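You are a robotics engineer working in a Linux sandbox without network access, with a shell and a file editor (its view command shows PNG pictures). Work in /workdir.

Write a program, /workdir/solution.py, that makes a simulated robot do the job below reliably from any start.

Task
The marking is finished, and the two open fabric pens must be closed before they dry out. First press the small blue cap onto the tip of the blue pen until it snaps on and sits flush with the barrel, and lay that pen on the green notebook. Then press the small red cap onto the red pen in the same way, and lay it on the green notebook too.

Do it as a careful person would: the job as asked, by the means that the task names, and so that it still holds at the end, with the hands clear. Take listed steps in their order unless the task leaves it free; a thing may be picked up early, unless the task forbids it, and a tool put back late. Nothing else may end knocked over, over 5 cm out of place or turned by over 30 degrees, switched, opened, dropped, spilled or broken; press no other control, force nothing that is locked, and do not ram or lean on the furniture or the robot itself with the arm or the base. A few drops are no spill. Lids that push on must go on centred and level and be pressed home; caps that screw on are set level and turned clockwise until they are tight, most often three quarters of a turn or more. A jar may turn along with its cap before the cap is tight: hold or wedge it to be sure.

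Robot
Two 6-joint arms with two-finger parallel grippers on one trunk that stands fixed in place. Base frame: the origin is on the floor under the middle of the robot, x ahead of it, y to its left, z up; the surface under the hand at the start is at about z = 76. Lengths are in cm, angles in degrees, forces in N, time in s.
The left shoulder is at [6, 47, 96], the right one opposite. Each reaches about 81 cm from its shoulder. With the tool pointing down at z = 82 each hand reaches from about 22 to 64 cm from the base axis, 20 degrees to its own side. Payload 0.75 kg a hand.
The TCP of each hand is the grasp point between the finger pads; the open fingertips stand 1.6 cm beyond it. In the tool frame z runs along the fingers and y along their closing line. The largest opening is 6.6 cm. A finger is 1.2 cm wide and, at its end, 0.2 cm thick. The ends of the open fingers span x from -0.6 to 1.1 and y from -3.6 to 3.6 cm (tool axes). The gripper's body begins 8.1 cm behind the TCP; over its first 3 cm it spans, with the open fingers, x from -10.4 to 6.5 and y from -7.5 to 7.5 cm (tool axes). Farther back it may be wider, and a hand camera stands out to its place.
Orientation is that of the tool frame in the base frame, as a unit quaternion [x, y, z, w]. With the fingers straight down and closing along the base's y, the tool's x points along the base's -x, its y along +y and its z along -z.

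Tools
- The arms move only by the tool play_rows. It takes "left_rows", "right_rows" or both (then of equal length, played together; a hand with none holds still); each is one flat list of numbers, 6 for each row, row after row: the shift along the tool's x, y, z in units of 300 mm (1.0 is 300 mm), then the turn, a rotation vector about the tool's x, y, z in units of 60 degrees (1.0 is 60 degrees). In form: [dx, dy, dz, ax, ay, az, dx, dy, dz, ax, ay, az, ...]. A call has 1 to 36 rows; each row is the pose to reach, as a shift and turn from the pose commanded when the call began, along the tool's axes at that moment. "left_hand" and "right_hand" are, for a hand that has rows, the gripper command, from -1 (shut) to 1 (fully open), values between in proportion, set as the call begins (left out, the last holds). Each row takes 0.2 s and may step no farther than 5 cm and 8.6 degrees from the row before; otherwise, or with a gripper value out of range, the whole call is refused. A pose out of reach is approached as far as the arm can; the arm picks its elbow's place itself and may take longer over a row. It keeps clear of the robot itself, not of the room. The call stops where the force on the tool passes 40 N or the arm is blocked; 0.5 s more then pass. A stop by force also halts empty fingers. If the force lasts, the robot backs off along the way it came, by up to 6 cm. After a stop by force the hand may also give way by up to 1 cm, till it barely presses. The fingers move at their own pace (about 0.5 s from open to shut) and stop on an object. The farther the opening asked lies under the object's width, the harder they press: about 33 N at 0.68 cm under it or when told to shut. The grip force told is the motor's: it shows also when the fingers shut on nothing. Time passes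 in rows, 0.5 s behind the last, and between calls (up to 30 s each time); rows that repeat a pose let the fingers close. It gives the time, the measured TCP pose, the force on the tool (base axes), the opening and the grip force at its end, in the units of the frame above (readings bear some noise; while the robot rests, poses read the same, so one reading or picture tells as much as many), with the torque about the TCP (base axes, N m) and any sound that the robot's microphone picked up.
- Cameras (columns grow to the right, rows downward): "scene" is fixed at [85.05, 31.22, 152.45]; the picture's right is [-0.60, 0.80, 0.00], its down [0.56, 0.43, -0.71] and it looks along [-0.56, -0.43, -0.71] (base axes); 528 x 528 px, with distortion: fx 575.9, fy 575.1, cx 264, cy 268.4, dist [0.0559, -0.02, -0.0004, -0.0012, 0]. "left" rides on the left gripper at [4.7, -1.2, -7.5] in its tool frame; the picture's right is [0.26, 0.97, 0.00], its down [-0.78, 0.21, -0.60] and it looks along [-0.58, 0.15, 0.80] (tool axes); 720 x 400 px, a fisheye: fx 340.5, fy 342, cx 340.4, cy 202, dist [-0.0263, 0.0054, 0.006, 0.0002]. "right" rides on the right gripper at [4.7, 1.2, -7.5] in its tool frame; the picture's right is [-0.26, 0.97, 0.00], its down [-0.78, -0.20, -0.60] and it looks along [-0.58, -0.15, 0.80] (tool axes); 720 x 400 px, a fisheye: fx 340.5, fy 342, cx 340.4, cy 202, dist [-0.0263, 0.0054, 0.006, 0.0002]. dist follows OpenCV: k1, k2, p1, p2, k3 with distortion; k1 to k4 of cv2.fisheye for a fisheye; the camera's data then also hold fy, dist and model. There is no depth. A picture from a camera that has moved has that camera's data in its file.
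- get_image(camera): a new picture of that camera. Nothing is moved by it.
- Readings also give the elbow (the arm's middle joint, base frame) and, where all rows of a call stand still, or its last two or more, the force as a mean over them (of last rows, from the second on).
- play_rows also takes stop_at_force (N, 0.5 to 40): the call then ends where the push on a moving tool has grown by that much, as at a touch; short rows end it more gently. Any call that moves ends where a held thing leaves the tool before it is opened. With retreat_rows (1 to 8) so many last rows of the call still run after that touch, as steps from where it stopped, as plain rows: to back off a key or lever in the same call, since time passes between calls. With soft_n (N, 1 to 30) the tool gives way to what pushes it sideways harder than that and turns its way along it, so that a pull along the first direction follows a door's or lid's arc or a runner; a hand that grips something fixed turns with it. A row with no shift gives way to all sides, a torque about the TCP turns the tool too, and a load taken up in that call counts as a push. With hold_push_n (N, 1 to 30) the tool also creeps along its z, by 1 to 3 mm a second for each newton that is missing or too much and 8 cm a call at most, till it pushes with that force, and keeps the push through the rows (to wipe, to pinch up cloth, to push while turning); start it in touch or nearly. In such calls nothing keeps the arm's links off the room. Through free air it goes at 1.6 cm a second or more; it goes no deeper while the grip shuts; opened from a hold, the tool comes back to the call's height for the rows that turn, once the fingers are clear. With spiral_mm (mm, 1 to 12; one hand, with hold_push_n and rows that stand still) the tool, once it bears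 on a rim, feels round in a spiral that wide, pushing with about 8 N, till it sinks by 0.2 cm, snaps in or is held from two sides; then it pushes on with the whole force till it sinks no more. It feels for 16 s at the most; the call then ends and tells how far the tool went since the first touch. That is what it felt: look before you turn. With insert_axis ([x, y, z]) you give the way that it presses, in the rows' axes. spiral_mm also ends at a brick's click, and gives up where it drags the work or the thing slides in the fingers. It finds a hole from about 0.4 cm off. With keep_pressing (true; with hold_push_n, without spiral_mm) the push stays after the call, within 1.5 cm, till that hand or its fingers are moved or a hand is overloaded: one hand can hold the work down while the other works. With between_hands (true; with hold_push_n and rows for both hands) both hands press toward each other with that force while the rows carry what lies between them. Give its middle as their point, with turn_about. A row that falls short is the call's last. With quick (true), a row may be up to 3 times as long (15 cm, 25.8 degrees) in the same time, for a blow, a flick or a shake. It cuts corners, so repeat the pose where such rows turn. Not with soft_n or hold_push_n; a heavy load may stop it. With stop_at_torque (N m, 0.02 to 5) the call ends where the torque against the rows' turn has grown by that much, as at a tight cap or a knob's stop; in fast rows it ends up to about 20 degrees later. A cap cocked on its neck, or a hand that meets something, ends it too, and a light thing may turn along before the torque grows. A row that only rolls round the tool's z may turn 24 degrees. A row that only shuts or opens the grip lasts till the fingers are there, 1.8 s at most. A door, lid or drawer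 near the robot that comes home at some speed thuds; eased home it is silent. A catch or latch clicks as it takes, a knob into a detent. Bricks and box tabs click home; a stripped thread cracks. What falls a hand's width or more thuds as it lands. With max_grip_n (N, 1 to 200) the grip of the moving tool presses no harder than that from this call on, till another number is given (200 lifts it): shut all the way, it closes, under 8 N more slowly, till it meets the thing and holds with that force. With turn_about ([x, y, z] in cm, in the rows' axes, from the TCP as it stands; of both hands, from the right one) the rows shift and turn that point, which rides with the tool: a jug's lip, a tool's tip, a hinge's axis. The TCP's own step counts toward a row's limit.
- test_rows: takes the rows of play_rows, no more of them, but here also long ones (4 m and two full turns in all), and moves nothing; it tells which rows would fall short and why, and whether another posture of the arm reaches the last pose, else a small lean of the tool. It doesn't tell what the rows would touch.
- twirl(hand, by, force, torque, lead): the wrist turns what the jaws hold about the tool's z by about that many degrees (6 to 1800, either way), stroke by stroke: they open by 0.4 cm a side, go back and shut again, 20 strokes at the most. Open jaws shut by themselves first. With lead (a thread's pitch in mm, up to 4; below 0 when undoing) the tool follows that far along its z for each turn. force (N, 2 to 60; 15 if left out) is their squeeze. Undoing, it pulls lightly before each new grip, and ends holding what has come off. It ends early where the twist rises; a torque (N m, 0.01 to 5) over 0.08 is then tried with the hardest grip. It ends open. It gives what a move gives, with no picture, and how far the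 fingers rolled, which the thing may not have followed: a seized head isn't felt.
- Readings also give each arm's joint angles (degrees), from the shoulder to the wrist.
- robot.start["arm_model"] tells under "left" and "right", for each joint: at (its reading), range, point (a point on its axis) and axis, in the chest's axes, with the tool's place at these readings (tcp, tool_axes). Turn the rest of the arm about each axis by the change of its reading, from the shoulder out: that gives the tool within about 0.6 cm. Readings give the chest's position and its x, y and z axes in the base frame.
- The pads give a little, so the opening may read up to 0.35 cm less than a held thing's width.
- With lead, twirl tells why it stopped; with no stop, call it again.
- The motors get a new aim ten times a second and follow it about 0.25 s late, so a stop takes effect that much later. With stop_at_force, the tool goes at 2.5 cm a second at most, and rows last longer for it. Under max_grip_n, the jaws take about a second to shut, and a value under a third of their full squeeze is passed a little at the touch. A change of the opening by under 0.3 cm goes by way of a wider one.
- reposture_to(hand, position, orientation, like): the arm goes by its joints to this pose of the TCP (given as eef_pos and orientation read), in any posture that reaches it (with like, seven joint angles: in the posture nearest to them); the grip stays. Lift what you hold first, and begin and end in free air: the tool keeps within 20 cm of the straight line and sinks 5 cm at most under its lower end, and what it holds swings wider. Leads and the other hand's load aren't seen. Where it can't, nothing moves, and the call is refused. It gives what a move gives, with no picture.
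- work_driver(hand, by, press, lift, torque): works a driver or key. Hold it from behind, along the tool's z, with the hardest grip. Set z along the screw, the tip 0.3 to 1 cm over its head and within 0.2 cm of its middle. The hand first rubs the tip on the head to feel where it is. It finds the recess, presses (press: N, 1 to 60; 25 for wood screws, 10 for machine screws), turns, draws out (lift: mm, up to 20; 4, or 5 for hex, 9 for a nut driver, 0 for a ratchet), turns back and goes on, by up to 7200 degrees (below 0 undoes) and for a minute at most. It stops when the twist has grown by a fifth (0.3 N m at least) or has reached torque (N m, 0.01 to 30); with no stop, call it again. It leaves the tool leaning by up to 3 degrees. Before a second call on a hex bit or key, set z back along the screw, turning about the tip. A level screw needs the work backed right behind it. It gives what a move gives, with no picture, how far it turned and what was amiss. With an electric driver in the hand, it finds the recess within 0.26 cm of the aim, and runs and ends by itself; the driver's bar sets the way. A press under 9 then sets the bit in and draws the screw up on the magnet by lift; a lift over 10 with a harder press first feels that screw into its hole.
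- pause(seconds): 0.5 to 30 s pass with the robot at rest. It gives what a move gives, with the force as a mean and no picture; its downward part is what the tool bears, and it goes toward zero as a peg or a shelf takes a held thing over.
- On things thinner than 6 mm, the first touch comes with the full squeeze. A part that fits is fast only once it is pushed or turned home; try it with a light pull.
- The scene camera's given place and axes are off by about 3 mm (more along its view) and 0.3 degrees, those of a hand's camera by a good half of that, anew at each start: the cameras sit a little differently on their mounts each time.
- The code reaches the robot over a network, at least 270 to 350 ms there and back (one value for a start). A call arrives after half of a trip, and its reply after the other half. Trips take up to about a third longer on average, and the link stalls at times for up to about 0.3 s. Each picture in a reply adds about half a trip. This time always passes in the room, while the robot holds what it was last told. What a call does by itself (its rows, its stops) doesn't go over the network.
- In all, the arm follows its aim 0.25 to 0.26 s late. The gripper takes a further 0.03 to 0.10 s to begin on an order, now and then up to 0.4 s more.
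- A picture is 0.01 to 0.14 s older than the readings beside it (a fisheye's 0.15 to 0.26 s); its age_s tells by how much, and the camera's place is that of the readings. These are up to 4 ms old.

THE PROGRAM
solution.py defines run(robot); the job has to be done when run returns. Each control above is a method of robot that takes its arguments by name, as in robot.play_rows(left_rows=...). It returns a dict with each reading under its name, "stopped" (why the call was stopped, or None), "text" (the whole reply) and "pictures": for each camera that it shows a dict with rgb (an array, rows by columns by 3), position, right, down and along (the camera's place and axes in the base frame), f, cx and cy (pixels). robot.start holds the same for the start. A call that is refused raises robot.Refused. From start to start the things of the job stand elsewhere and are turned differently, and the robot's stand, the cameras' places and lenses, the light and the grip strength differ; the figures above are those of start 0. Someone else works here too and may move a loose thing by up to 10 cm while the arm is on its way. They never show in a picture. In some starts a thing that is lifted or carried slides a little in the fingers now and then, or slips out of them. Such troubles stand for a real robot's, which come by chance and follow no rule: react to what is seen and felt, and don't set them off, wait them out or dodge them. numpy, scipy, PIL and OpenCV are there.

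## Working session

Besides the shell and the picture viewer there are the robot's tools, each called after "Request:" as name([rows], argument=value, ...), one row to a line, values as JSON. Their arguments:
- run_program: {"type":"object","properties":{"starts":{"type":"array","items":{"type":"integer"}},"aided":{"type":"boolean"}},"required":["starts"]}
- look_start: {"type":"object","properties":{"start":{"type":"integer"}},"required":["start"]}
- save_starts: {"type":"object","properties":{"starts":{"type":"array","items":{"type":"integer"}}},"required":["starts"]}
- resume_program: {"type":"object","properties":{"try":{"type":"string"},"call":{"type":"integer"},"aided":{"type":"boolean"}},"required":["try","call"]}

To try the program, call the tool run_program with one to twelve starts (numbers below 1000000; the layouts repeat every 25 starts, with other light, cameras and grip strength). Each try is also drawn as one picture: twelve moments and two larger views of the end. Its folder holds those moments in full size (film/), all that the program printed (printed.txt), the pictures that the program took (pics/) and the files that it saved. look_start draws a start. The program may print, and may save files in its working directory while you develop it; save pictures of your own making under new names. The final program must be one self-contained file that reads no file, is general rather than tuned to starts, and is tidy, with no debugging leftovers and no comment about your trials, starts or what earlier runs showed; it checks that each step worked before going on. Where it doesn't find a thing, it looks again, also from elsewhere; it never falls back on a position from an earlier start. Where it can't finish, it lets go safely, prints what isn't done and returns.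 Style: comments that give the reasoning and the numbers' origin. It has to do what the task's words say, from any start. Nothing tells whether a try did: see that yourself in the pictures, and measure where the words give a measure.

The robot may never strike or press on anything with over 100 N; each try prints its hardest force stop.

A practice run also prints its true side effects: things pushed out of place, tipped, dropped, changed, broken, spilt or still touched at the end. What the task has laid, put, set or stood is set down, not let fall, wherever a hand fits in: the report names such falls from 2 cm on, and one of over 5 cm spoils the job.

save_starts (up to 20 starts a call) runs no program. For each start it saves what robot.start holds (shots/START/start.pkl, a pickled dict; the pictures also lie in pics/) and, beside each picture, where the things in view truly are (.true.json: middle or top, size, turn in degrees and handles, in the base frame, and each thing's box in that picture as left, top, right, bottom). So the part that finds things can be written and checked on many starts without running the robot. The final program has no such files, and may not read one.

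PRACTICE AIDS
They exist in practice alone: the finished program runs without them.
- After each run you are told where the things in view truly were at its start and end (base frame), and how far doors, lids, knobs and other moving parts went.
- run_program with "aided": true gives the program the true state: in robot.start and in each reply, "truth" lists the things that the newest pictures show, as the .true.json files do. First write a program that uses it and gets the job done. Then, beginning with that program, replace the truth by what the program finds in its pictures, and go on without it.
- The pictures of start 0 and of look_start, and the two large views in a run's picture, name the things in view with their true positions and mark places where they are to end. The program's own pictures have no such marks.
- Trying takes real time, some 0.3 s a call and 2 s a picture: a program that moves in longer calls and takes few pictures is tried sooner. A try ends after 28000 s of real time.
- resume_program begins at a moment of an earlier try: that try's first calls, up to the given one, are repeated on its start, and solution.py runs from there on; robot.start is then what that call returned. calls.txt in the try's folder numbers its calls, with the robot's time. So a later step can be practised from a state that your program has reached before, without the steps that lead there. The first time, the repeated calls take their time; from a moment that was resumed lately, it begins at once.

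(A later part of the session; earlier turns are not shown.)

```bash
cd /workdir && cat src/30_arm.py
```

```text
# ------------------------------------------------------------------ moving

OPEN, AJAR = 6.6, 3.0   # openings: to see between the fingers, and to go round a rod
STRAIGHT = np.column_stack([-UP, Y, X])   # the tool's axes on a level forearm, wrist at zero


class Arm:
    """One arm: where it is, where it was sent, and what it holds."""

    def __init__(self, robot, readings, side):
        self.robot, self.readings, self.side = robot, readings, side
        model = robot.start["arm_model"][side]
        joints = np.array([model["point"][i] for i in (1, 3, 5)] + [model["tcp"]], float)
        self.shoulder = joints[0] + robot.start["chest position"]
        self.upper, self.fore, self.hand = norm(np.diff(joints, axis=0), axis=1)
        self.mirror = np.array([1, np.sign(self.shoulder[1]), 1])   # y toward its own side
        self.aim = self.pose      # the pose last commanded
        self.lead = -0.7 * UP     # how far a command must lie beyond its goal
        self.held = None          # the rod in the fingers, in the tool's frame
        self.other = None

    @property
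    def pose(self):
        turned = Rotation.from_quat(self.readings[self.side + "_orientation"])
        return Pose(np.array(self.readings[self.side + "_eef_pos"], float), turned.as_matrix())

    @property
    def opening(self):
        return self.readings[self.side + "_grip_width"]

    def outward(self, point):
        return unit(flat(point - self.shoulder))

    def sideways(self, point):
        return np.cross(UP, self.outward(point))

    def hanging(self, point):
        """The pose at a point with the fingers down and the wrist's roll at zero."""
        return Pose(point, axes(-self.outward(point), self.sideways(point)))

    def forearm(self, pose):
        """The forearm's axes, with the elbow up, and the distance from shoulder to wrist."""
        way = pose.backed(self.hand).p - self.shoulder
        stretch = norm(way)
        cos = (stretch ** 2 + self.fore ** 2 - self.upper ** 2) / (2 * stretch * self.fore)
        slope = np.arccos(min(cos, 1.0)) - np.arcsin(way[2] / stretch)
        return Rotation.from_euler("ZY", [np.arctan2(way[1], way[0]), slope]).as_matrix(), stretch

    def wrist(self, pose):
        """The wrist's twist, bend and roll, in the posture with the least twist."""
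        relative = self.forearm(pose)[0].T @ pose.R @ STRAIGHT.T
        angles = Rotation.from_matrix(relative).as_euler("XYX", degrees=True)
        if abs(angles[0]) > 90:
            angles = angles * [1, -1, 1] - np.sign(angles) * [180, 0, 180]
        return angles

    def strain(self, pose):
        """A price for a pose, on a par with degrees of lean; infinite if out of reach."""
        stretch = self.forearm(pose)[1]
        twist, bend, roll = self.wrist(pose)
        # The joints' ranges less a margin. A straight wrist cannot turn sideways, and near
        # the full stretch of 60.6 the joints' friction reads as a force that stops the call.
        if not (20 < stretch < 57.8 and abs(twist) < 75 and abs(roll) < 168
                and -98 < bend < 120 and abs(bend) > 10):
            return np.inf
        return 4 * max(0, stretch - 54) ** 2 + max(0, 25 - abs(bend)) + max(0, abs(roll) - 155)

    def path(self, goal):
        """Rows along a straight line, with the wrist's joints turning evenly.

        Turning the tool itself evenly could flip the wrist where it passes straight.
        """
        start = self.aim
        first, last = self.wrist(start), self.wrist(goal)
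        count = 1 + int(max(norm(goal.p - start.p) / 3.5, np.abs(last - first).max() / 7))
        while True:
            poses = [start]
            for share in np.arange(1, count) / count:
                angles = first + share * (last - first)
                bent = Rotation.from_euler("XYX", angles, degrees=True).as_matrix() @ STRAIGHT
                pose = Pose(start.p + share * (goal.p - start.p), poses[-1].R)
                for _ in range(20):   # the forearm's slope depends in turn on the tool's axes
                    change = turn_vector(self.forearm(pose)[0] @ bent @ pose.R.T)
                    pose = Pose(pose.p, turn(0.7 * change) @ pose.R)
                poses.append(pose)
            poses.append(goal)
            largest = max(norm(turn_vector(a.R.T @ b.R)) for a, b in zip(poses, poses[1:]))
            if largest < 8:   # a row may turn by 8.6
                return poses[1:]
            if count > 100:
                raise Setback(f"the {self.side} arm has no smooth way there")
            count = 1 + int(count * largest / 7.5)

    def play(self, poses, opening=None):
        """Go through these poses; return what was heard on the way."""
        heard = ""
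        for first in range(0, len(poses), 20):   # so a call turns by less than half a turn
            batch, (p, R) = poses[first:first + 20], self.aim
            rows = [(R.T @ (to.p - p) / 30, turn_vector(R.T @ to.R) / 60) for to in batch]
            order = {self.side + "_rows": np.ravel(rows).tolist()}
            if opening is not None:
                order[self.side + "_hand"] = 2 * opening / OPEN - 1
            reply = self.robot.play_rows(**order)
            self.readings.update(reply)
            heard += str(reply.get("heard", ""))
            # After a stop or a shortfall, rows count from where the arm got to.
            short = "out of reach" in reply["text"]
            self.aim = self.pose if reply["stopped"] or short else batch[-1]
            self.check_grip()
            if reply["stopped"]:
                raise Stop(reply["stopped"])
            if short and norm(batch[-1].backed(10).p - self.pose.backed(10).p) > 2:
                raise Shortfall(f"the {self.side} arm cannot get there")
        return heard

    def check_grip(self):
        # A barrel or cap reads about 1, empty fingers read 0.
        if self.held and self.opening < 0.4:
            self.held = None
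            raise Setback(f"the {self.side} hand has lost what it held")

    def shift(self, by, opening=None, row_length=2.0):
        count = 1 + int(norm(by) / row_length)
        return self.play([self.aim.shifted(by * (i + 1) / count) for i in range(count)], opening)

    def travel(self, goal, opening=None):
        """Go to a pose in free air, first rising over the standing caps if need be."""
        if self.pose.p[2] < TABLE + 7:
            self.shift((TABLE + 9 - self.aim.p[2]) * UP)
        for _ in range(2):
            with suppress(Shortfall):   # it may balk once where the wrist passes straight
                return self.play(self.path(goal) + [goal], opening)
        return self.play(self.path(goal) + [goal], opening)

    def settle(self, goal, back=UP, tolerance=0.2, opening=None):
        """Bring the readings to a pose, coming from the given direction.

        Friction leaves the tool off its command, but by much the same whenever it comes
        the same way. So each try makes the same detour and leads by the last miss.
        """
        detour = 3 * back + 0.6 * self.sideways(goal.p) - 0.6 * self.outward(goal.p)
        for _ in range(4):
            aim = goal.shifted(self.lead)
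            way_in = [aim.shifted(detour)] + [aim.shifted(by * back) for by in (3, 2, 1, 0.4, 0)]
            self.play(self.path(way_in[0]) + way_in, opening)
            miss = goal.p - self.pose.p
            self.lead = np.clip(self.lead + miss, -2, 2)
            if norm(miss - 0.5 * back * (miss @ back)) < tolerance:
                break

    def lower(self):
        """Sink until the hand or its load rests on something; tell whether it does.

        The force readings are mostly friction, so the touch shows as a height that no
        longer follows. At 7 N for each cm of command, two steps press with about 4 N.
        """
        self.shift(-0.8 * UP)   # takes up the joints' slack
        heights = [self.pose.p[2]]
        while heights[-1] > TABLE:
            try:
                self.shift(-0.3 * UP, row_length=0.12)
            except Stop:   # the touch of the hard fingertips can set off the force stop
                return True
            heights.append(self.pose.p[2])
            if len(heights) > 2 and heights[-3] - heights[-1] < 0.22:
                self.shift(0.7 * UP)   # eases the push; friction keeps the hand where it is
                return True
        return False

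    def lift_off(self):
        """Rise just clear of what the hand rests on; the joints' slack takes up 2 to 3 cm."""
        height = self.pose.p[2]
        for step in [1.0] + [0.3] * 10:
            if self.pose.p[2] < height + 0.1:
                self.shift(step * UP)

    def grip(self, rod):
        """Shut the fingers on a rod that was seen between them."""
        self.play([self.aim] * 4, 0.0)
        if not 0.6 < self.opening < 1.6:
            self.release()
            raise Setback(f"the {self.side} hand missed the {rod.kind}")
        _, middle, axis = rod.in_tool(self.pose)
        self.held = Rod(rod.kind, across(middle, Y), unit(across(axis, Y)))   # the pads centre it

    def release(self, opening=AJAR):
        self.held = None
        self.play([self.aim] * 3, opening)


def pose_for(held, rod, closing):
    """The tool's pose that brings a held rod onto another, the fingers closing that way."""
    R = axes(rod.axis, closing) @ axes(held.axis, Y).T
    return Pose(rod.middle - R @ held.middle, R)


def easiest(arm, offers):
    """The best of some (price, pose) offers, or None if the arm reaches none."""
    best, least = None, np.inf
    for price, pose in sorted(offers, key=lambda offer: offer[0]):
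        if price >= least:
            break
        price += arm.strain(pose)
        if price < least:
            best, least = pose, price
    return best


def attitudes(arm, rod):
    """Ways to hold the tool over a resting rod, each with its price.

    Leaning gains reach. Along a lying rod it does no harm while the gripper's body
    (8.1 back; 6.5 and 10.4 out) clears the table; across it, one finger ends higher.
    The tip is to point away from the camera, so that a level hand holds it upward.
    """
    if rod.stands:
        R = arm.hanging(rod.middle).R
        return [(lean, R @ turn(-lean * Y)) for lean in range(0, 45, 5)]
    R = axes(-flat(rod.axis), np.cross(UP, rod.axis))
    return [(abs(lean) + 3 * abs(roll) + 2 * abs(skew), R @ turn(skew * UP) @ turn(roll * X) @ turn(-lean * Y))
            for lean, roll, skew in product(range(-30, 50, 5), range(-21, 22, 7), (-14, 0, 14))]


def grip_pose(arm, rod, place=0.0):
    """The pose to grip a resting rod, a pen as near as can be to a place along it; or None."""
    places = [place, -5, -3.5, -1.7, 1.7, 3]
    if rod.kind == "cap":   # so that its mouth, and the pen beyond it, will be in view
        places = [0.6 if rod.stands else -0.3]
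    return easiest(arm, [(price + 20 * abs(at - place), Pose(rod.at(at) - R @ PADS, R))
                         for (price, R), at in product(attitudes(arm, rod), places)])


def viewing_pose(arm, rod):
    """A pose 9 above the table that shows all of a resting rod, or None."""
    # The picture ends at x = 4.4 in the tool's frame; leave room for a rough guess.
    edge = -1.0 if rod.kind == "cap" else 1.5

    def above(R):
        pose = Pose(rod.spine()[0] - edge * R[:, 0], R)
        return pose.backed((pose.p[2] - TABLE - 9) / R[2, 2])

    return easiest(arm, [(price, above(R)) for price, R in attitudes(arm, rod)])
```

```bash
cd /workdir && sed -n 1,330p src/40_job.py
```

```text
# ----------------------------------------------------------------- the job

# Places on an arm's own side. Capping is where one hand reaches from above and the other
# level, high enough to clear the standing caps; the hands meet there about 110 degrees
# apart, so their cameras look along planes at right angles. Handing over is midway.
HOME = np.array([30.0, 30.0, 98.0])
CAPPING = np.array([34.0, 18.0, 89.5])
HANDOVER = np.array([37.0, 0.0, 96.0])

SPACING = 3.6    # between the grips of two hands on one pen
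SITE_SIZE = 65   # how far from the rest a thing of the job is looked for
TRIES = 8


class Hold(namedtuple("Hold", "place lean")):
    """Where along a pen the pads are, and by how much its tip leans away from the hand."""

    @classmethod
    def of(cls, held):
        return cls((PADS - held.middle) @ held.axis, np.degrees(np.arcsin(held.axis[2])))


# The hold to aim for, and the least and the most that will do. For capping, the fingers
# must stay below the cap's rim; a pen that leans toward its hand makes the two grippers
# meet, and one that leans away or stands high hides the cap behind a finger. For laying,
# a lean of 20 gains 7 in reach, and the gripper's body has to clear the table.
HOLDS = {
    "pen": (Hold(1.9, 0), Hold(0.8, -11), Hold(3.0, 11)),
    "capped": (Hold(-1.7, 20), Hold(-6.0, -32), Hold(4.0, 47)),
}


def sits_well(held):
    _, least, most = HOLDS[held.kind]
    return all(low < value < high for low, value, high in zip(least, Hold.of(held), most))


def held_endwise(cap):
    """Whether a cap points along the fingers, as when it was picked up standing."""
    return cap.axis[2] < -0.7


def in_hand_leeway(held, pose, slide, tilt):
    """The leeway of a held rod: it may slide along its axis and pivot between the pads.

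    The other ways it is fixed, and only the camera's mount errs (0.15, under a degree).
    """
    axis, closing = pose.R @ held.axis, pose.R[:, 1]
    normal, lever = np.cross(closing, axis), (held.middle - PADS) @ held.axis
    shifts = [np.append(way, np.zeros(3)) for way in (slide * axis, 0.15 * normal, 0.15 * closing)]
    tilts = [np.radians(np.append(lever * way, way)) for way in (tilt * normal, 0.7 * closing)]
    return np.column_stack(shifts + tilts)


def held_match(view, colour, held, pose):
    """A held rod as the hand's camera shows it, and whether it has clearly slid."""
    guess = held.in_base(pose)
    evidence = Evidence(view, colour, [guess], 1.0)
    still = locate(evidence, guess, in_hand_leeway(held, pose, 0.25, 2.5))
    slid = locate(evidence, guess, in_hand_leeway(held, pose, 1.0, 12), probes=80)
    # Shadows and glints alone make the freer fit better by up to 1 on a cap, 3 on a pen.
    clearly = slid.cost < still.cost - (2 if held.kind == "cap" else 4)
    return (slid if clearly else still), clearly


def paired_match(views, colour, holds, offset, doubt):
    """Fit pen and cap together to the pictures of the two hands that hold them.

    The offset between the arms' readings (a shift at the nib and a tilt, known to some cm
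    of doubt) moves the pen in the cap's picture, and the cap the other way in the pen's.
    Returns the better offset, the cap, and the matches of the far cap and the far pen.
    """
    guesses = [held.in_base(pose) for held, pose in holds]
    spread = block_diag(leeway(guesses[0], doubt, 4 + doubt, UP, max(0.6, doubt / 2)),
                        *(in_hand_leeway(*hold, 0.3, 5) for hold in holds))

    def placed(x):
        between, *slides = np.split(spread @ x, 3)
        pen, cap = (guess.changed(slide) for guess, slide in zip(guesses, slides))
        shift, tilt = np.split(offset + between, 2)
        lever = (cap.middle - pen.at(NIB)) @ pen.axis
        return ((pen, cap.changed(-np.append(shift + lever * tilt, tilt))),
                (cap, pen.changed(np.append(shift - NIB * tilt, tilt))))

    def misfits(x, blur):
        return np.concatenate([e.misfits(rods, blur) for e, rods in zip(evidence, placed(x))])

    evidence = [Evidence(view, colour, rods, 0.3 + 2 * doubt) for view, rods in zip(views, placed(np.zeros(15)))]
    best, _ = fit(misfits, 15, int(150 * doubt))
    matches = [e.judge(far, hidden_by=own) for e, (own, far) in zip(evidence, placed(best))]
    return offset + (spread @ best)[:6], placed(best)[1][0], *matches


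class Job:
    def __init__(self, robot):
        self.robot = robot
        readings = dict(robot.start)
        self.arms = left, right = [Arm(robot, readings, side) for side in ("left", "right")]
        left.other, right.other = right, left
        self.colour = None
        self.places = {}      # (colour, kind): where that thing was last seen at rest
        self.taken_from = {}  # kind: where it was picked up, a free spot to put it back
        self.mirages = []     # where the scene camera showed a thing that was not there
        self.book = None
        scene = View(robot.start["pictures"]["scene"])
        # Nothing else here is blue, so the blue things tell where the work lies.
        self.site = HANDOVER
        for key in product(("blue", "red"), ("pen", "cap")):
            for rod in resting_rods(scene, *key, self.site, SITE_SIZE)[:1]:
                self.places[key] = rod
                if key[0] == "blue":
                    self.site = rod.middle

    def view(self, camera):
        return View(self.robot.get_image(camera=camera)["pictures"][camera])

    def holder(self, kind):
        return next((arm for arm in self.arms if arm.held and arm.held.kind == kind), None)

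    def nearest_arm(self, point):
        return min(self.arms, key=lambda arm: norm(point - arm.shoulder))

    def go_home(self, arm):
        arm.travel(arm.hanging(HOME * arm.mirror))

    def make_way(self, arm, point):
        """Keep a hand 25 from where the other will work: each stands out up to 10.4."""
        here, home = arm.pose.p, (HOME + [-6, 8, -8]) * arm.mirror
        wrist = arm.pose.backed(arm.hand).p
        if min(norm(flat(part - point)) for part in (here, wrist)) < 25:
            stops = [p for p in np.linspace(here, home, 12) if norm(flat(p - point)) > 26
                     and arm.strain(arm.hanging(p)) < 10]
            arm.travel(arm.hanging((stops + [home])[0]))

    # Finding things

    def overlook(self, arm, spot):
        """A hand camera's picture of the table round a spot and beyond it."""
        R = arm.hanging(spot).R
        # The fingers hide least at 14 degrees from the tool's axis, 4.7 ahead of the camera.
        offers = [(lean, Pose(flat(spot) + (TABLE + 16) * UP
                              + R[:, 0] * (22 * np.tan(np.radians(lean + 14)) - 4.7), R @ turn(-lean * Y)))
                  for lean in range(0, 45, 5)]
        pose = easiest(arm, offers)
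        if pose:
            self.make_way(arm.other, pose.p)
            arm.travel(pose, None if arm.held else OPEN)
        return self.view(arm.side)

    def searching_views(self):
        """Ever more pictures of the table, each with whether it is from afar."""
        yield self.view("scene"), True
        for arm in sorted(self.arms, key=lambda arm: -arm.pose.p[2]):
            self.go_home(arm)
        yield self.view("scene"), True
        for heading, arm, reach in product((50, 75, 20, -10), self.arms[::-1], (34, 47, 62)):
            way = turn(-heading * UP) @ X * arm.mirror
            yield self.overlook(arm, arm.shoulder + reach * way), False

    def whereabouts(self, kind):
        """Roughly where a thing rests."""
        key = self.colour, kind
        views = self.searching_views()
        while key not in self.places:
            view, from_afar = next(views, (None, None))
            if view is None:
                raise LookupError(f"the {self.colour} {kind} is nowhere in sight")
            held = [arm.held.in_base(arm.pose) for arm in self.arms if arm.held]
            for rod in resting_rods(view, *key, self.site, SITE_SIZE):
                ray = unit(rod.middle - view.eye)[None]
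                in_hand = any(clearance(view.eye, ray, other)[0] < 1.5 for other in held)
                disproved = any(norm(rod.middle - p) < 2 for p in self.mirages)
                if not in_hand and not (from_afar and disproved) and \
                        any(grip_pose(arm, rod) for arm in self.arms):
                    self.places.setdefault(key, rod)
        return self.places[key]

    def find_book(self):
        """Gather green until it spans the notebook; glare may hide it from the scene camera."""
        points = green_points(self.view("scene"))
        if len(points):
            self.book = Book.around(points)
            if self.book.whole:
                return
        views = self.searching_views()
        while not self.book:
            view, _ = next(views, (None, None))
            if view is None:
                raise LookupError("the green notebook is nowhere in sight")
            if len(green_points(view)):
                self.book = Book.around(green_points(view))
        arm, points = self.nearest_arm(self.book.middle), points[:0]
        for ahead in (-7, 6, -11, 12, 0):
            spot = self.book.middle + ahead * arm.outward(self.book.middle)
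            points = np.vstack([points, green_points(self.overlook(arm, spot))])
            if len(points):
                self.book = Book.around(points)
                if self.book.whole:
                    return
        self.book = None
        raise Setback("the notebook could not be made out")

    def inspect(self, arm, rod):
        """A resting thing as seen from close by, and that picture; follows it if it was moved."""
        key = self.colour, rod.kind
        for _ in range(4):
            pose = viewing_pose(arm, rod)
            if not pose:
                break
            self.make_way(arm.other, pose.p)
            arm.travel(pose, OPEN)
            view = self.view(arm.side)
            seen = resting_rods(view, *key, rod.middle, 14)
            if not seen:
                self.mirages.append(self.places.pop(key, rod).middle)
                break
            if rod.kind != "pen" and not seen[0].stands and seen[0].axis @ rod.axis < 0:
                seen[0] = seen[0].reversed()   # from above, both its ends look alike
            moved = norm(seen[0].spine() - rod.spine(), axis=1).max()
            turned = seen[0].axis @ rod.axis < 0.8
            rod = self.places[key] = seen[0]
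            if moved < 5 and not turned:
                return rod, view
        raise Setback(f"the {self.colour} {rod.kind} is not where it was seen")

    def regard(self, arm):
        """A held thing as its hand's camera shows it, and that picture.

        One camera tells depth poorly, so the hold is noted anew only where it clearly slid.
        """
        arm.check_grip()
        view = self.view(arm.side)
        match, slid = held_match(view, self.colour, arm.held, arm.pose)
        if slid:
            arm.held = match.rod.in_tool(arm.pose)
        return match.rod, view

    def sight(self, arm, rod, sideways, depth):
        """A thing that a hand is to take, some cm from a guess, and whether all of it shows."""
        evidence = Evidence(self.view(arm.side), self.colour, [rod], 0.5 + 2.5 * sideways)
        spread = leeway(rod, sideways, 4 + sideways, arm.pose.R[:, 2], depth)
        match = locate(evidence, rod, spread, probes=int(140 * sideways))
        if match.agrees < 0.6 or match.filled < 0.15:
            raise Setback(f"the {self.colour} {rod.kind} is not before the {arm.side} hand")
        return match.rod, match.agrees > 0.88 and match.filled > 0.45

    # Taking and putting

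    def pick(self, arm, rod, place=0.0):
        def hover(height, tolerance):
            goal = grip_pose(arm, rod, place)
            if not goal:
                raise Setback(f"the {arm.side} hand cannot reach the {rod.kind}")
            arm.settle(goal.shifted(height * UP), UP, tolerance, 4.0 if rod.stands else AJAR)

        self.put_back(arm)
        rod, _ = self.inspect(arm, rod)
        hover(2.5, 0.6)
        # A hand's error in angle shifts things sideways in its picture, but hardly in depth.
        rod, clear = self.sight(arm, rod, 0.6, 0.3)
        if not clear:
            raise Setback(f"the {self.colour} {rod.kind} does not lie as it did")
        if rod.stands:
            hover(0.0, 0.2)
        else:
            hover(2.0, 0.2)
            arm.lower()
        arm.grip(rod)
        self.taken_from[rod.kind] = self.places.pop((self.colour, rod.kind))
        arm.shift(8 * UP)

    def hand_over(self, giver, hold):
        """Pass a pen in the air, both hands level, as nearly into a hold as the giver leaves room."""
        taker, kind = giver.other, giver.held.kind
        taken = Hold.of(giver.held).place
        places = [min(hold.place, taken - SPACING), max(hold.place, taken + SPACING)]
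        place = min(places, key=lambda p: abs(p - hold.place) if 0.7 - NIB < p < SHOULDER - 0.7 else np.inf)
        axis = turn(hold.lean * Y) @ -X
        wanted = Rod(kind, PADS - [0, 0, 0.3] - place * axis, axis)
        outward = np.array([arm.outward(HANDOVER)[:2] for arm in (giver, taker)])
        slant = np.linalg.solve(outward, [giver.held.axis[2], axis[2]])
        slant /= max(1, norm(slant) / 0.8)
        rod = Rod(kind, HANDOVER, np.append(slant, np.sqrt(1 - slant @ slant)))

        def onto(arm, held):
            return pose_for(held, rod, np.cross(rod.axis, arm.outward(HANDOVER)))

        self.put_back(taker)
        self.make_way(taker, HANDOVER)
        giver.travel(onto(giver, giver.held))
        rod, _ = self.regard(giver)
        # The readings of two level hands differ by up to 5, so the taker comes near
        # only once it has the whole pen before its fingers.
        stages = [(7, OPEN, 2.5, 1.0), (3, AJAR, 0.5, 0.5)]
        try:
            for _ in range(6):
                distance, opening, *doubts = stages[0]
                goal = onto(taker, wanted)
                taker.travel(goal.backed(distance).shifted((distance - 3) / 2 * goal.R[:, 0]), opening)
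                giver.check_grip()
                guess, (rod, clear) = rod, self.sight(taker, rod, *doubts)
                if clear and norm(rod.middle - guess.middle) < distance / 3:
                    stages.pop(0)
                if not stages:
                    break
            else:
                raise Setback(f"the {taker.side} hand gets no clear sight of the pen")
            goal = onto(taker, wanted)
            taker.settle(goal, back=-goal.R[:, 2], tolerance=0.3)
            taker.grip(rod)
        except Setback:
            taker.shift(-6 * taker.aim.R[:, 2])
            raise
        giver.release()
        giver.shift(-7 * giver.aim.R[:, 2])
        self.go_home(giver)

    def resting_pose(self, arm, offers):
        """The easiest pose that brings the held thing onto one of some priced rods."""
        poses = []
        for (price, rod), roll in product(offers, (0, -8, 8, -16, 16, -24, 24)):
            closing = arm.sideways(rod.middle) if rod.stands else np.cross(UP, rod.axis)
            poses.append((price + 3 * abs(roll), pose_for(arm.held, rod, turn(roll * rod.axis) @ closing)))
        return easiest(arm, poses)

    def set_down(self, arm, goal):
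        arm.settle(goal.shifted(2.5 * UP), tolerance=0.5)
        if not arm.lower():
            raise Setback("nothing bears the thing where it was to be laid")
```

```bash
cd /workdir && sed -n 331,700p src/40_job.py
```

```text
        self.places[self.colour, arm.held.kind] = arm.held.in_base(arm.pose)
        arm.lift_off()     # or the opening fingers would drag the notebook along
        arm.release(1.7)   # the pen comes to rest between the fingers and cannot roll off
        arm.shift(6 * UP, AJAR)

    def put_back(self, arm):
        """Set what a hand holds down where it was picked up, by the other hand if need be."""
        if not arm.held:
            return
        kind = arm.held.kind
        origin = self.taken_from.get(kind) or self.taken_from["pen"]
        if kind == "cap" and arm.held.stands:
            # One that is held mouth up is set down aslant, to topple and be taken lying.
            axis = UP if held_endwise(arm.held) else unit(0.7 * arm.outward(origin.middle) - UP)
            rods = [Rod(kind, flat(origin.middle) + (TABLE + CAP_HALF) * UP, axis)]
        else:
            rods = [Rod(kind, flat(origin.middle) + (TABLE + 0.6) * UP, turn(yaw * UP) @ X)
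                    for yaw in range(0, 360, 15)]
        goal = self.resting_pose(arm, [(20 * norm(r.axis - origin.axis), r) for r in rods])
        if goal:
            self.make_way(arm.other, goal.p)
            arm.travel(goal.shifted(8 * UP))
            self.set_down(arm, goal)
        elif kind != "cap" and not arm.other.held and self.nearest_arm(origin.middle) is arm.other:
            self.hand_over(arm, Hold(-2, 35))
            self.put_back(arm.other)
        else:
            raise Setback(f"the {arm.side} hand finds no place for the {kind}")

    def fetch_pen(self, arm, kind):
        """Get a pen to sit well in a hand: if need be from the other hand, or there and back."""
        hold = HOLDS[kind][0]
        meanwhile = Hold(hold.place - np.copysign(SPACING, hold.place), 0)
        if not self.holder(kind):
            rod = self.whereabouts(kind)
            own = grip_pose(arm, rod, hold.place)
            if own and sits_well(rod.in_tool(own)) or not grip_pose(arm.other, rod, meanwhile.place):
                self.pick(arm, rod, hold.place)
            else:
                self.pick(arm.other, rod, meanwhile.place)
        for _ in range(4):
            giver = self.holder(kind)
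            self.regard(giver)
            if giver is arm and sits_well(arm.held):
                return
            self.hand_over(giver, meanwhile if giver is arm else hold)
        raise Setback("the pen keeps sliding in the fingers")

    # Capping

    def line_up(self, holder, presser):
        """Bring the cap's mouth just over the nib.

        Each camera tells well what is off sideways in its picture, and the two together
        tell all. `pen` is the pen where the pressing hand has to meet it.
        Returns the pen's axis, the gap left, and whether the cap's lower end looks closed.
        """
        pen, cap = (arm.held.in_base(arm.pose) for arm in (holder, presser))
        offset, located, outward = np.zeros(6), False, presser.outward(pen.middle)
        # Until both cameras have shown the other hand's part, the cap stays well clear,
        # and to the side where neither it nor the holder's finger blocks a view.
        # A level hand sees only 2.7 below the cap, so it first looks from beside the pen.
        wary = [(3.0, 1.5, 1.4)] if held_endwise(presser.held) else [(-2.0, -8.0, 2.4), (1.5, 0.7, 1.0)]
        for _ in range(8):
            gap, beyond, doubt = (1.2, 0.0, 0.4) if located else wary[0]
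            wary = wary[-1:]
            wanted = Rod("cap", pen.at(NIB + gap + CAP_HALF) + beyond * outward, pen.axis)
            goal = pose_for(cap.in_tool(presser.pose), wanted, presser.sideways(pen.middle))
            presser.settle(goal, tolerance=0.3 * doubt)
            holder.check_grip()
            views = [self.view(arm.side) for arm in (holder, presser)]
            holds = [(arm.held, arm.pose) for arm in (holder, presser)]
            offset, cap, far_cap, far_pen = paired_match(views, self.colour, holds, offset, doubt)
            if far_pen.agrees < 0.7 or far_pen.filled < 0.35:
                raise Setback("the pen does not show below the cap")
            pen, located = far_pen.rod, far_cap.agrees > 0.8 and far_cap.filled > 0.2
            way = cap.at(-CAP_HALF) - pen.at(NIB)
            # The cone guides the cap from 0.35 off, and the soft arms yield a few degrees.
            if located and norm(across(way, pen.axis)) < 0.17 \
                    and cap.axis @ pen.axis > np.cos(np.radians(4.5)):
                return pen.axis, way @ pen.axis, views[0].shows(self.colour, far_cap.rod.at(-CAP_HALF))
        raise Setback("the cap would not line up with the pen")

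    def press(self, holder, presser, axis, gap):
        """Push the cap down the pen's axis until it snaps; tell whether the nib went in.

        The two arms act as a spring of 2.5 N for each cm by which the command runs ahead.
        Friction alone takes up to 1 cm of that, and the snap comes between 1.5 and 6.
        """
        apart = (presser.pose.p - holder.pose.p) @ axis
        pushed = advance = 0.0
        while pushed - advance < 11 and advance < gap + NIB - SHOULDER + 2:
            snapped = "snap" in presser.shift(-0.5 * axis)
            pushed += 0.5
            advance = apart - (presser.pose.p - holder.pose.p) @ axis
            if snapped:
                presser.shift(-0.5 * axis)   # seats it against the barrel
                presser.shift((pushed + 0.5 - advance) * axis)   # unloads the arms
                return True
            holder.check_grip()
            if advance < gap + 1 and pushed - advance > 1.5:
                return False
        raise Setback("the cap did not snap on")

    def wears_cap(self, arm):
        """Whether the held pen's outline fits better with a cap than without."""
        arm.check_grip()
        pens = [arm.held._replace(kind=kind).in_base(arm.pose) for kind in ("capped", "pen")]
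        evidence = Evidence(self.view(arm.side), self.colour, pens[:1], 1.0)
        capped, bare = (locate(evidence, pen, in_hand_leeway(arm.held, arm.pose, 0.3, 5)) for pen in pens)
        return capped.cost < bare.cost + 5   # a finger hides some of a cap; a bare tip wins by 10

    def close_pen(self):
        if self.holder("capped") or (self.colour, "capped") in self.places:
            return
        if not self.book:
            self.find_book()
        presser = self.holder("cap") or self.nearest_arm(self.book.middle)
        if not self.holder("cap") and not grip_pose(presser, self.whereabouts("cap")):
            presser = presser.other
        holder = presser.other
        self.fetch_pen(holder, "pen")
        if presser.held and presser.held.axis @ (X + UP) > 0.3:   # the wrong way round
            self.put_back(presser)
        if not presser.held:
            self.pick(presser, self.whereabouts("cap"))

        pen = Rod("pen", CAPPING * presser.mirror if held_endwise(presser.held) else HANDOVER, UP)
        cap = Rod("cap", pen.at(NIB + 5 + CAP_HALF), UP)
        self.make_way(holder, pen.middle)
        for arm, rod in ((presser, cap), (holder, pen)):
            arm.check_grip()
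            arm.travel(pose_for(arm.held, rod, arm.sideways(pen.middle)))
            self.regard(arm)   # the cap first, while the pen is not yet behind it
        try:
            if not sits_well(holder.held):
                raise Setback("the pen has slid in the fingers")
            axis, gap, upside_down = self.line_up(holder, presser)
            if not self.press(holder, presser, axis, gap):
                if upside_down:
                    presser.held = presser.held.reversed()
                raise Setback("the nib has not gone into the cap")
            holder.held = holder.held._replace(kind="capped")
            presser.release()
        finally:
            presser.shift(max(0, cap.middle[2] + 1 - presser.aim.p[2]) * UP)
            self.go_home(presser)
        if not self.wears_cap(holder):
            holder.held = holder.held._replace(kind="pen")
            raise Setback("the cap has not stayed on the pen")

    # Laying

    def laying_pose(self, arm):
        """Where to lay the pen: well inside the notebook's edges, and clear of the other pen."""
        laid = [rod.spine() for (colour, kind), rod in self.places.items() if kind == "capped"]
        offers = []
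        for yaw, x, y in product(range(0, 360, 15), range(-4, 5, 2), range(-5, 6)):
            axis = self.book.R @ turn(yaw * UP) @ X
            middle = flat(self.book.middle + self.book.R @ [x, y, 0]) + (BOOK_TOP + 0.6) * UP
            rod = Rod("capped", middle - CAPPED_MIDDLE * axis, axis)
            margin = self.book.margins(rod.spine()).min()
            room = min([norm(rod.spine()[:, None] - other, axis=2).min() for other in laid] + [4])
            if margin > 0 and room > 2.5:
                offers.append((15 * max(0, 3.5 - margin) + 15 * (4 - room) + 4 * abs(abs(y) - 2), rod))
        pose = self.resting_pose(arm, offers)
        if not pose:
            raise Setback("no free place on the notebook is within reach")
        return pose

    def lay(self, arm):
        goal = self.laying_pose(arm)
        self.make_way(arm.other, goal.p)
        arm.travel(goal.shifted(8 * UP))
        # Green outside the notebook's edges, beyond each camera's error, means it has moved.
        for view, error in ((self.regard(arm)[1], 3.0), (self.view("scene"), 2.2)):
            if np.sum(self.book.margins(green_points(view)) < -error) > 20:
                self.find_book()
                break
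        if not sits_well(arm.held):
            raise Setback("the pen has slid in the fingers")
        goal = self.laying_pose(arm)
        arm.travel(goal.shifted(7 * UP))
        self.set_down(arm, goal)

    def lies_on_book(self, arm):
        """Look whether the pen, with its cap on, rests on the green."""
        rod = self.whereabouts("capped")
        if not viewing_pose(arm, rod):
            return False
        rod, view = self.inspect(arm, rod)
        return Evidence(view, self.colour, [rod], 1).on_cover(rod) \
            and self.book.margins(rod.spine()).min() > -1.5

    def deliver(self):
        if not self.book:
            self.find_book()
        arm = self.nearest_arm(self.book.middle)
        if self.holder("capped") or not self.lies_on_book(arm):
            self.fetch_pen(arm, "capped")
            self.lay(arm)
            if not self.lies_on_book(arm):
                self.book = None
                raise Setback(f"the {self.colour} pen does not lie on the notebook")

    def persist(self, colour, step):
        self.colour = colour
        for left in reversed(range(TRIES)):
            try:
                for arm in self.arms:
                    arm.check_grip()
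                return step()
            except Setback as setback:
                if not left:
                    raise
                print(f"Trying again: {setback}.")

    def withdraw(self):
        """Set down whatever is still held, a cap first, and take the hands clear."""
        steps = [lambda kind=kind: self.holder(kind) and self.put_back(self.holder(kind))
                 for kind in ("cap", "pen", "capped")]
        for step in steps + [lambda arm=arm: self.go_home(arm) for arm in self.arms]:
            try:
                step()
            except (Setback, self.robot.Refused) as trouble:
                print(f"While withdrawing: {trouble}.")


def run(robot):
    job = Job(robot)
    steps = [("blue", job.close_pen, "cap the blue pen"),
             ("blue", job.deliver, "lay the blue pen on the notebook"),
             ("red", job.close_pen, "cap the red pen"),
             ("red", job.deliver, "lay the red pen on the notebook"),
             ("blue", job.deliver, "see that the blue pen still lies there")]
    try:
        while steps:
            job.persist(*steps[0][:2])
            steps.pop(0)
        print("Both pens are capped and lie on the notebook.")
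    except (Setback, LookupError, robot.Refused) as trouble:
        print(f"Giving up: {trouble}. Not done: {'; '.join(step[2] for step in steps)}.")
    job.withdraw()
```

```bash
cd /workdir && cat dev/press.py dev/build.sh dev/trace.py; ls runs | tail -30; ls dev
```

```text
"""python3 dev/press.py pattern [v]: how the presses went"""
import glob,re,sys
for f in sorted(glob.glob('src/*.py'))+['dev/draw.py']: exec(open(f).read())
np.set_printoptions(precision=1)
for d in sorted(glob.glob('runs/'+sys.argv[1])):
    if not glob.glob(d+'/trace.txt'): continue
    run=d[5:].replace('start',''); L,C=load(run)
    for l in open(d+'/trace.txt'):
        if 'paired' in l: a=int(l.split()[0]); last=re.sub(' +',' ',l.split('OFF')[1].strip())
        if ' press ' in l:
            w=l.split(); b=int(w[0]); h,p=w[3:5]; ax=unit(np.array(re.search(r'\[([^]]*)\] (\S+)',l).group(1).split(),float)); gap=float(re.search(r'\] (\S+)',l).group(1))
            H0,P0=posof(C[a],h),posof(C[a],p); snap=[e[1] for e in L if e[0]=='call' and a<e[1]<=b and 'snap' in str(e[3].get('heard'))]
            for n in (range(a+1,b+1) if len(sys.argv)>2 else (snap+[b])[:1]):
                H,P=posof(C[n],h),posof(C[n],p); adv=((P0.p-H0.p)-(P.p-H.p))@ax
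                print(run,n,'snap' if n in snap else '    ',f'{adv-gap:.2f}/{.5*(n-a)-adv:.1f}','H',H.p-H0.p,turn_vector(H0.R.T@H.R),'P',P.p-P0.p,turn_vector(H0.R.T@P.R@P0.R.T@H0.R),'F',C[n][h+'_force'][2],C[n][p+'_force'][2],C[n][h+'_grip_width'],C[n][h+'_finger_force'],last if len(sys.argv)<3 else '')
#!/bin/sh
# build.sh [dev [extra line]]: join the sources into solution.py (dev: with tracing; e.g. "DROP={('blue','cap'):(yaw,tip,down)}")
cd /workdir && cat src/*.py > solution.py && [ "$1" = dev ] && echo "$2" >> solution.py && cat dev/trace.py >> solution.py
python3 -m py_compile solution.py && rm -rf __pycache__ && wc -l solution.py

# ---- development tracing (not part of the final program)
import pickle, traceback, functools
np.set_printoptions(precision=2, suppress=True, linewidth=200)
import builtins, sys
OUT = []
def print(*a, **k):
    OUT.append(' '.join(map(str, a)))
    if 'V' in globals() or not (OUT[-1][0].isdigit() or OUT[-1].startswith('      TRUE') or 'heard: snap' in OUT[-1]): builtins.print(NOW['n'], OUT[-1][:600 if 'Traceback' not in OUT[-1] else None])
LOG = []; NOW = {'t': 0, 'n': 0}
def _show(x):
    if isinstance(x, Arm): return x.side
    if isinstance(x, Match): return f'{_show(x.rod)} a{x.agrees:.2f} f{x.filled:.2f} c{x.cost:.1f}'
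    if isinstance(x, Rod): return f'{x.kind}{x.middle}{x.axis}'
    if isinstance(x, Pose): return f'P{x.p}z{x.R[:,2]}x{x.R[:,0]}'
    if isinstance(x, View): return f'view{getattr(x,"n",0)}'
    if isinstance(x, (Job, Evidence)): return ''
    if isinstance(x, np.ndarray): return str(x) if x.size < 7 else ''
    if isinstance(x, (list, tuple)): return '[' + ', '.join(map(_show, x)) + ']'
    if isinstance(x, float): return f'{x:.2f}'
    return str(x)
def _note(view, rod): LOG.append(('fit', getattr(view, 'n', 0), tuple(rod), JOB[0].colour))
def _trace(owner, name):
    f = owner[name] if isinstance(owner, dict) else getattr(owner, name)
    @functools.wraps(f)
    def g(*a, **k):
        try: r = f(*a, **k)
        except Exception as e:
            print(f"{NOW['n']} {NOW['t']:.0f}s {name}", *map(_show, a), 'RAISED', repr(e)); raise
        extra = ''; shown = a; res = r
        arms = [x for x in a if isinstance(x, Arm)]
        if name == 'grip': extra = ' held ' + ' '.join(_show(x.held) + f' w{x.opening}' for x in arms)
        if name in ('settle', 'lower'): extra = f' at {arms[0].pose.p} lead {arms[0].lead}'; shown = a[:2]
        if name == 'held_match':
            _note(a[0], r[0].rod); shown = [a[0], a[2]]; res = [r[0]._replace(rod=r[0].rod.in_tool(a[3])), r[1]]; extra = f'gain {LAST[-2].cost - LAST[-1].cost:.1f}'
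        if name == 'paired_match':
            cap, pen = r[1], r[3].rod; way = cap.at(-CAP_HALF) - pen.at(NIB); shown = [a[4] if len(a) > 4 else k['doubt']]; res = r[0]
            extra = ' '.join(f'a{m.agrees:.2f} f{m.filled:.2f}' for m in r[2:]) + f' OFF {across(way, pen.axis)} gap {way@pen.axis:.2f} ang {np.degrees(cap.axis-pen.axis)}'
            for v, m in zip(a[0], r[2:]): _note(v, m.rod)
            _note(a[0][1], cap)
        if name == 'sight': extra = f'a{LAST[-1].agrees:.2f} f{LAST[-1].filled:.2f}'; LOG.append(('fit', NOW['n'], tuple(r[0]), a[0].colour))
        if name == 'resting_rods' and r and JOB[0]: _note(a[0], r[0])
        if name == 'find_book': extra = f'{a[0].book.middle} {a[0].book.size}'
        print(f"{NOW['n']} {NOW['t']:.0f}s {name}", *map(_show, shown), '->', _show(res), extra)
        return r
    if isinstance(owner, dict): owner[name] = g
    else: setattr(owner, name, g)
for _n in ('held_match', 'paired_match', 'resting_rods'): _trace(globals(), _n)
for _n in ('settle', 'lower', 'grip'): _trace(Arm, _n)
for _n in ('find_book', 'sight', 'press', 'hand_over', 'laying_pose', 'lies_on_book', 'wears_cap', 'set_down', 'overlook'): _trace(Job, _n)
_locate = locate; LAST = []
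def locate(*a, **k):
    LAST.append(_locate(*a, **k)); return LAST[-1]
_view = Job.view
JOB = [None]
def _view2(self, camera):
    JOB[0] = self; v = _view(self, camera); v.n = NOW['n']; return v
Job.view = _view2
class Spy:
    def __init__(s, r):
        s.r = r; s.start = r.start; s.Refused = r.Refused; s.last = None
        LOG.append(('call', 0, 'start', dict(r.start)))
    def __getattr__(s, name):
        def call(**k):
            rep = getattr(s.r, name)(**k); NOW['n'] += 1; NOW['t'] = rep.get('t', NOW['t'])
            LOG.append(('call', NOW['n'], name, dict(rep)))
            t = [l for l in rep['text'].split('\n') if not l.startswith(('left_', 'right_', 'chest', 't:', 'left joints', 'right joints', 'taken', 'stops so far'))]
            if t: print('   !!', NOW['n'], t)
            if name == 'get_image' and 'truth' in rep:
                now = [(o['name'][:7], o['centre'], o.get('yaw'), o.get('tilt')) for o in rep['truth'] if 'pen' in o['name'] or 'note' in o['name']]
                new = [o for o in now if o not in (s.last or [])]; s.last = (s.last or []) + new
                if new: print('      TRUE', new)
            return rep
        return call
if 'DROP' in globals():   # practice: let go of a thing once, right after lifting it
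    _pick = Job.pick
    def _pick2(self, arm, rod, *a):
        _pick(self, arm, rod, *a); key = self.colour, rod.kind
        if key in DROP:
            yaw, tip, down = DROP.pop(key); yaw *= np.sin(1e3 * self.robot.start["left_eef_pos"][0]); P = arm.aim; arm.play(arm.path(Pose(P.p - down * UP, turn(yaw * UP) @ P.R @ turn(-tip * Y))))
            held = arm.held; arm.release(); arm.held = held; arm.play([arm.aim] * 4, 0.0)
    Job.pick = _pick2
_run = run
def run(robot):
    try: _run(Spy(robot))
    except Exception: print(traceback.format_exc())
    if 'V' not in globals(): pickle.dump(LOG, open('log.pkl', 'wb')); open('trace.txt', 'w').write('\n'.join(OUT) + '\n')
009_start0
009_start1
010_start2
010_start3
010_start4
010_start5
010_start6
010_start7
011_start10
011_start2
011_start3
011_start5
011_start8
011_start9
012_start10
012_start11
012_start12
012_start13
012_start14
012_start8
013_start10
013_start11
013_start12
013_start13
013_start14
013_start15
013_start16
013_start17
013_start5
013_start8
base.py
build.sh
calls.py
cam.py
draw.py
e1.py
e2.py
e3.py
e4.py
e5.py
fine.py
fits.py
fric.py
full.py
green.py
kin.py
lay.py
mkset.py
mock.py
mont.py
press.py
st0.py
sub.py
t_capped.py
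t_depth.py
t_pair.py
t_reach.py
t_scene.py
tr.sh
trace.py
vision_outline.py
```

```bash
cd /workdir && cp solution.py dev/solution_run013.py && dev/build.sh && (time python3 dev/t_scene.py 2>&1 | tail -50)
```

```text
1234 solution.py
shots/0 0.4s ['blue pen cap as cap [-0.74 -0.67  0.03] 0.99 0.77']
shots/2 0.6s ['FALSE blue cap [39.27 -8.81 76.49] 0.99 0.86', "MISSING blue {'blue fabric pen'}"]
shots/4 0.6s ['FALSE blue cap [39.15 -9.08 76.52] 0.99 0.92', "MISSING blue {'blue fabric pen'}", 'FALSE red pen [  84.82 -133.57   76.51] 0.88 0.62']
shots/5 0.3s ['blue pen cap as cap [0.83 0.55 0.  ] 0.99 0.92']
shots/6 0.4s ['blue pen cap as cap [-0.65 -0.76  0.01] 0.99 0.74']
shots/8 0.5s ['blue blue fabric pen as pen [-0.01 -1.   -0.06] 1.00 0.87', 'blue pen cap as cap [ 0.74 -0.67  0.02] 0.99 0.60', 'red pen cap as cap [-0.7   0.72  0.02] 0.99 0.96', 'FALSE red pen [ 55.96 -87.74  76.37] 0.91 0.50', 'FALSE red cap [ 74.84 -87.11  76.59] 0.95 0.77', 'FALSE red pen [  76.6  -119.86   76.51] 0.84 0.65']
shots/9 0.6s ['blue blue fabric pen as pen [-0.04 -1.   -0.02] 1.00 0.88', 'blue pen cap as cap [-0.71  0.71  0.02] 0.99 0.87', 'red pen cap as cap [-0.64  0.77  0.01] 0.99 0.99', 'FALSE red cap [ 53.98 -74.84  76.7 ] 0.91 0.53']
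shots/10 0.4s ['blue pen cap as cap [-0.86  0.5  -0.01] 0.99 0.68', 'red pen cap as cap [-0.91  0.42  0.02] 0.99 0.68']
shots/11 0.4s ['red pen cap as cap [ 0.68 -0.73  0.03] 0.99 0.89']
shots/17 0.5s ['blue blue fabric pen as pen [-0.06 -1.   -0.02] 1.00 0.89', 'blue pen cap as cap [ 0.59 -0.81  0.01] 0.99 0.69']
shots/20 0.7s ['blue blue fabric pen as pen [-0.04 -1.   -0.01] 1.00 0.87']
shots/21 0.4s ['blue pen cap as cap [-0.71 -0.71 -0.  ] 0.99 0.65']
shots/28 0.4s ['blue pen cap as cap [-0.81 -0.59 -0.  ] 0.99 0.74']
shots/29 0.4s ['blue pen cap as cap [-0.53 -0.85  0.  ] 0.99 0.73', 'red pen cap as cap [-0.58 -0.81  0.03] 0.99 0.78']
shots/30 0.3s ['blue pen cap as cap [ 0.87  0.49 -0.01] 0.99 0.95']
shots/31 0.4s ['blue pen cap as cap [-0.99 -0.12  0.01] 0.99 0.72']
shots/33 0.6s ['blue blue fabric pen as pen [-0.06 -1.   -0.  ] 1.00 0.90', 'blue pen cap as cap [ 0.64 -0.76  0.03] 0.99 0.70', 'FALSE red cap [  77.37 -137.99   76.55] 0.92 0.52']
shots/34 0.5s ['blue pen cap as cap [-0.55 -0.83 -0.02] 0.99 0.67']
shots/37 0.4s ['red red fabric pen as pen [-0.02 -1.    0.02] 1.00 0.91']
shots/38 0.3s ['blue pen cap as cap [-0.83  0.56  0.04] 0.97 0.70']
[0.72 1.   0.93] [1.75 1.   1.  ] [0.11 0.97 0.6 ]
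real	0m18.614s
user	0m18.269s
sys	0m0.543s
```

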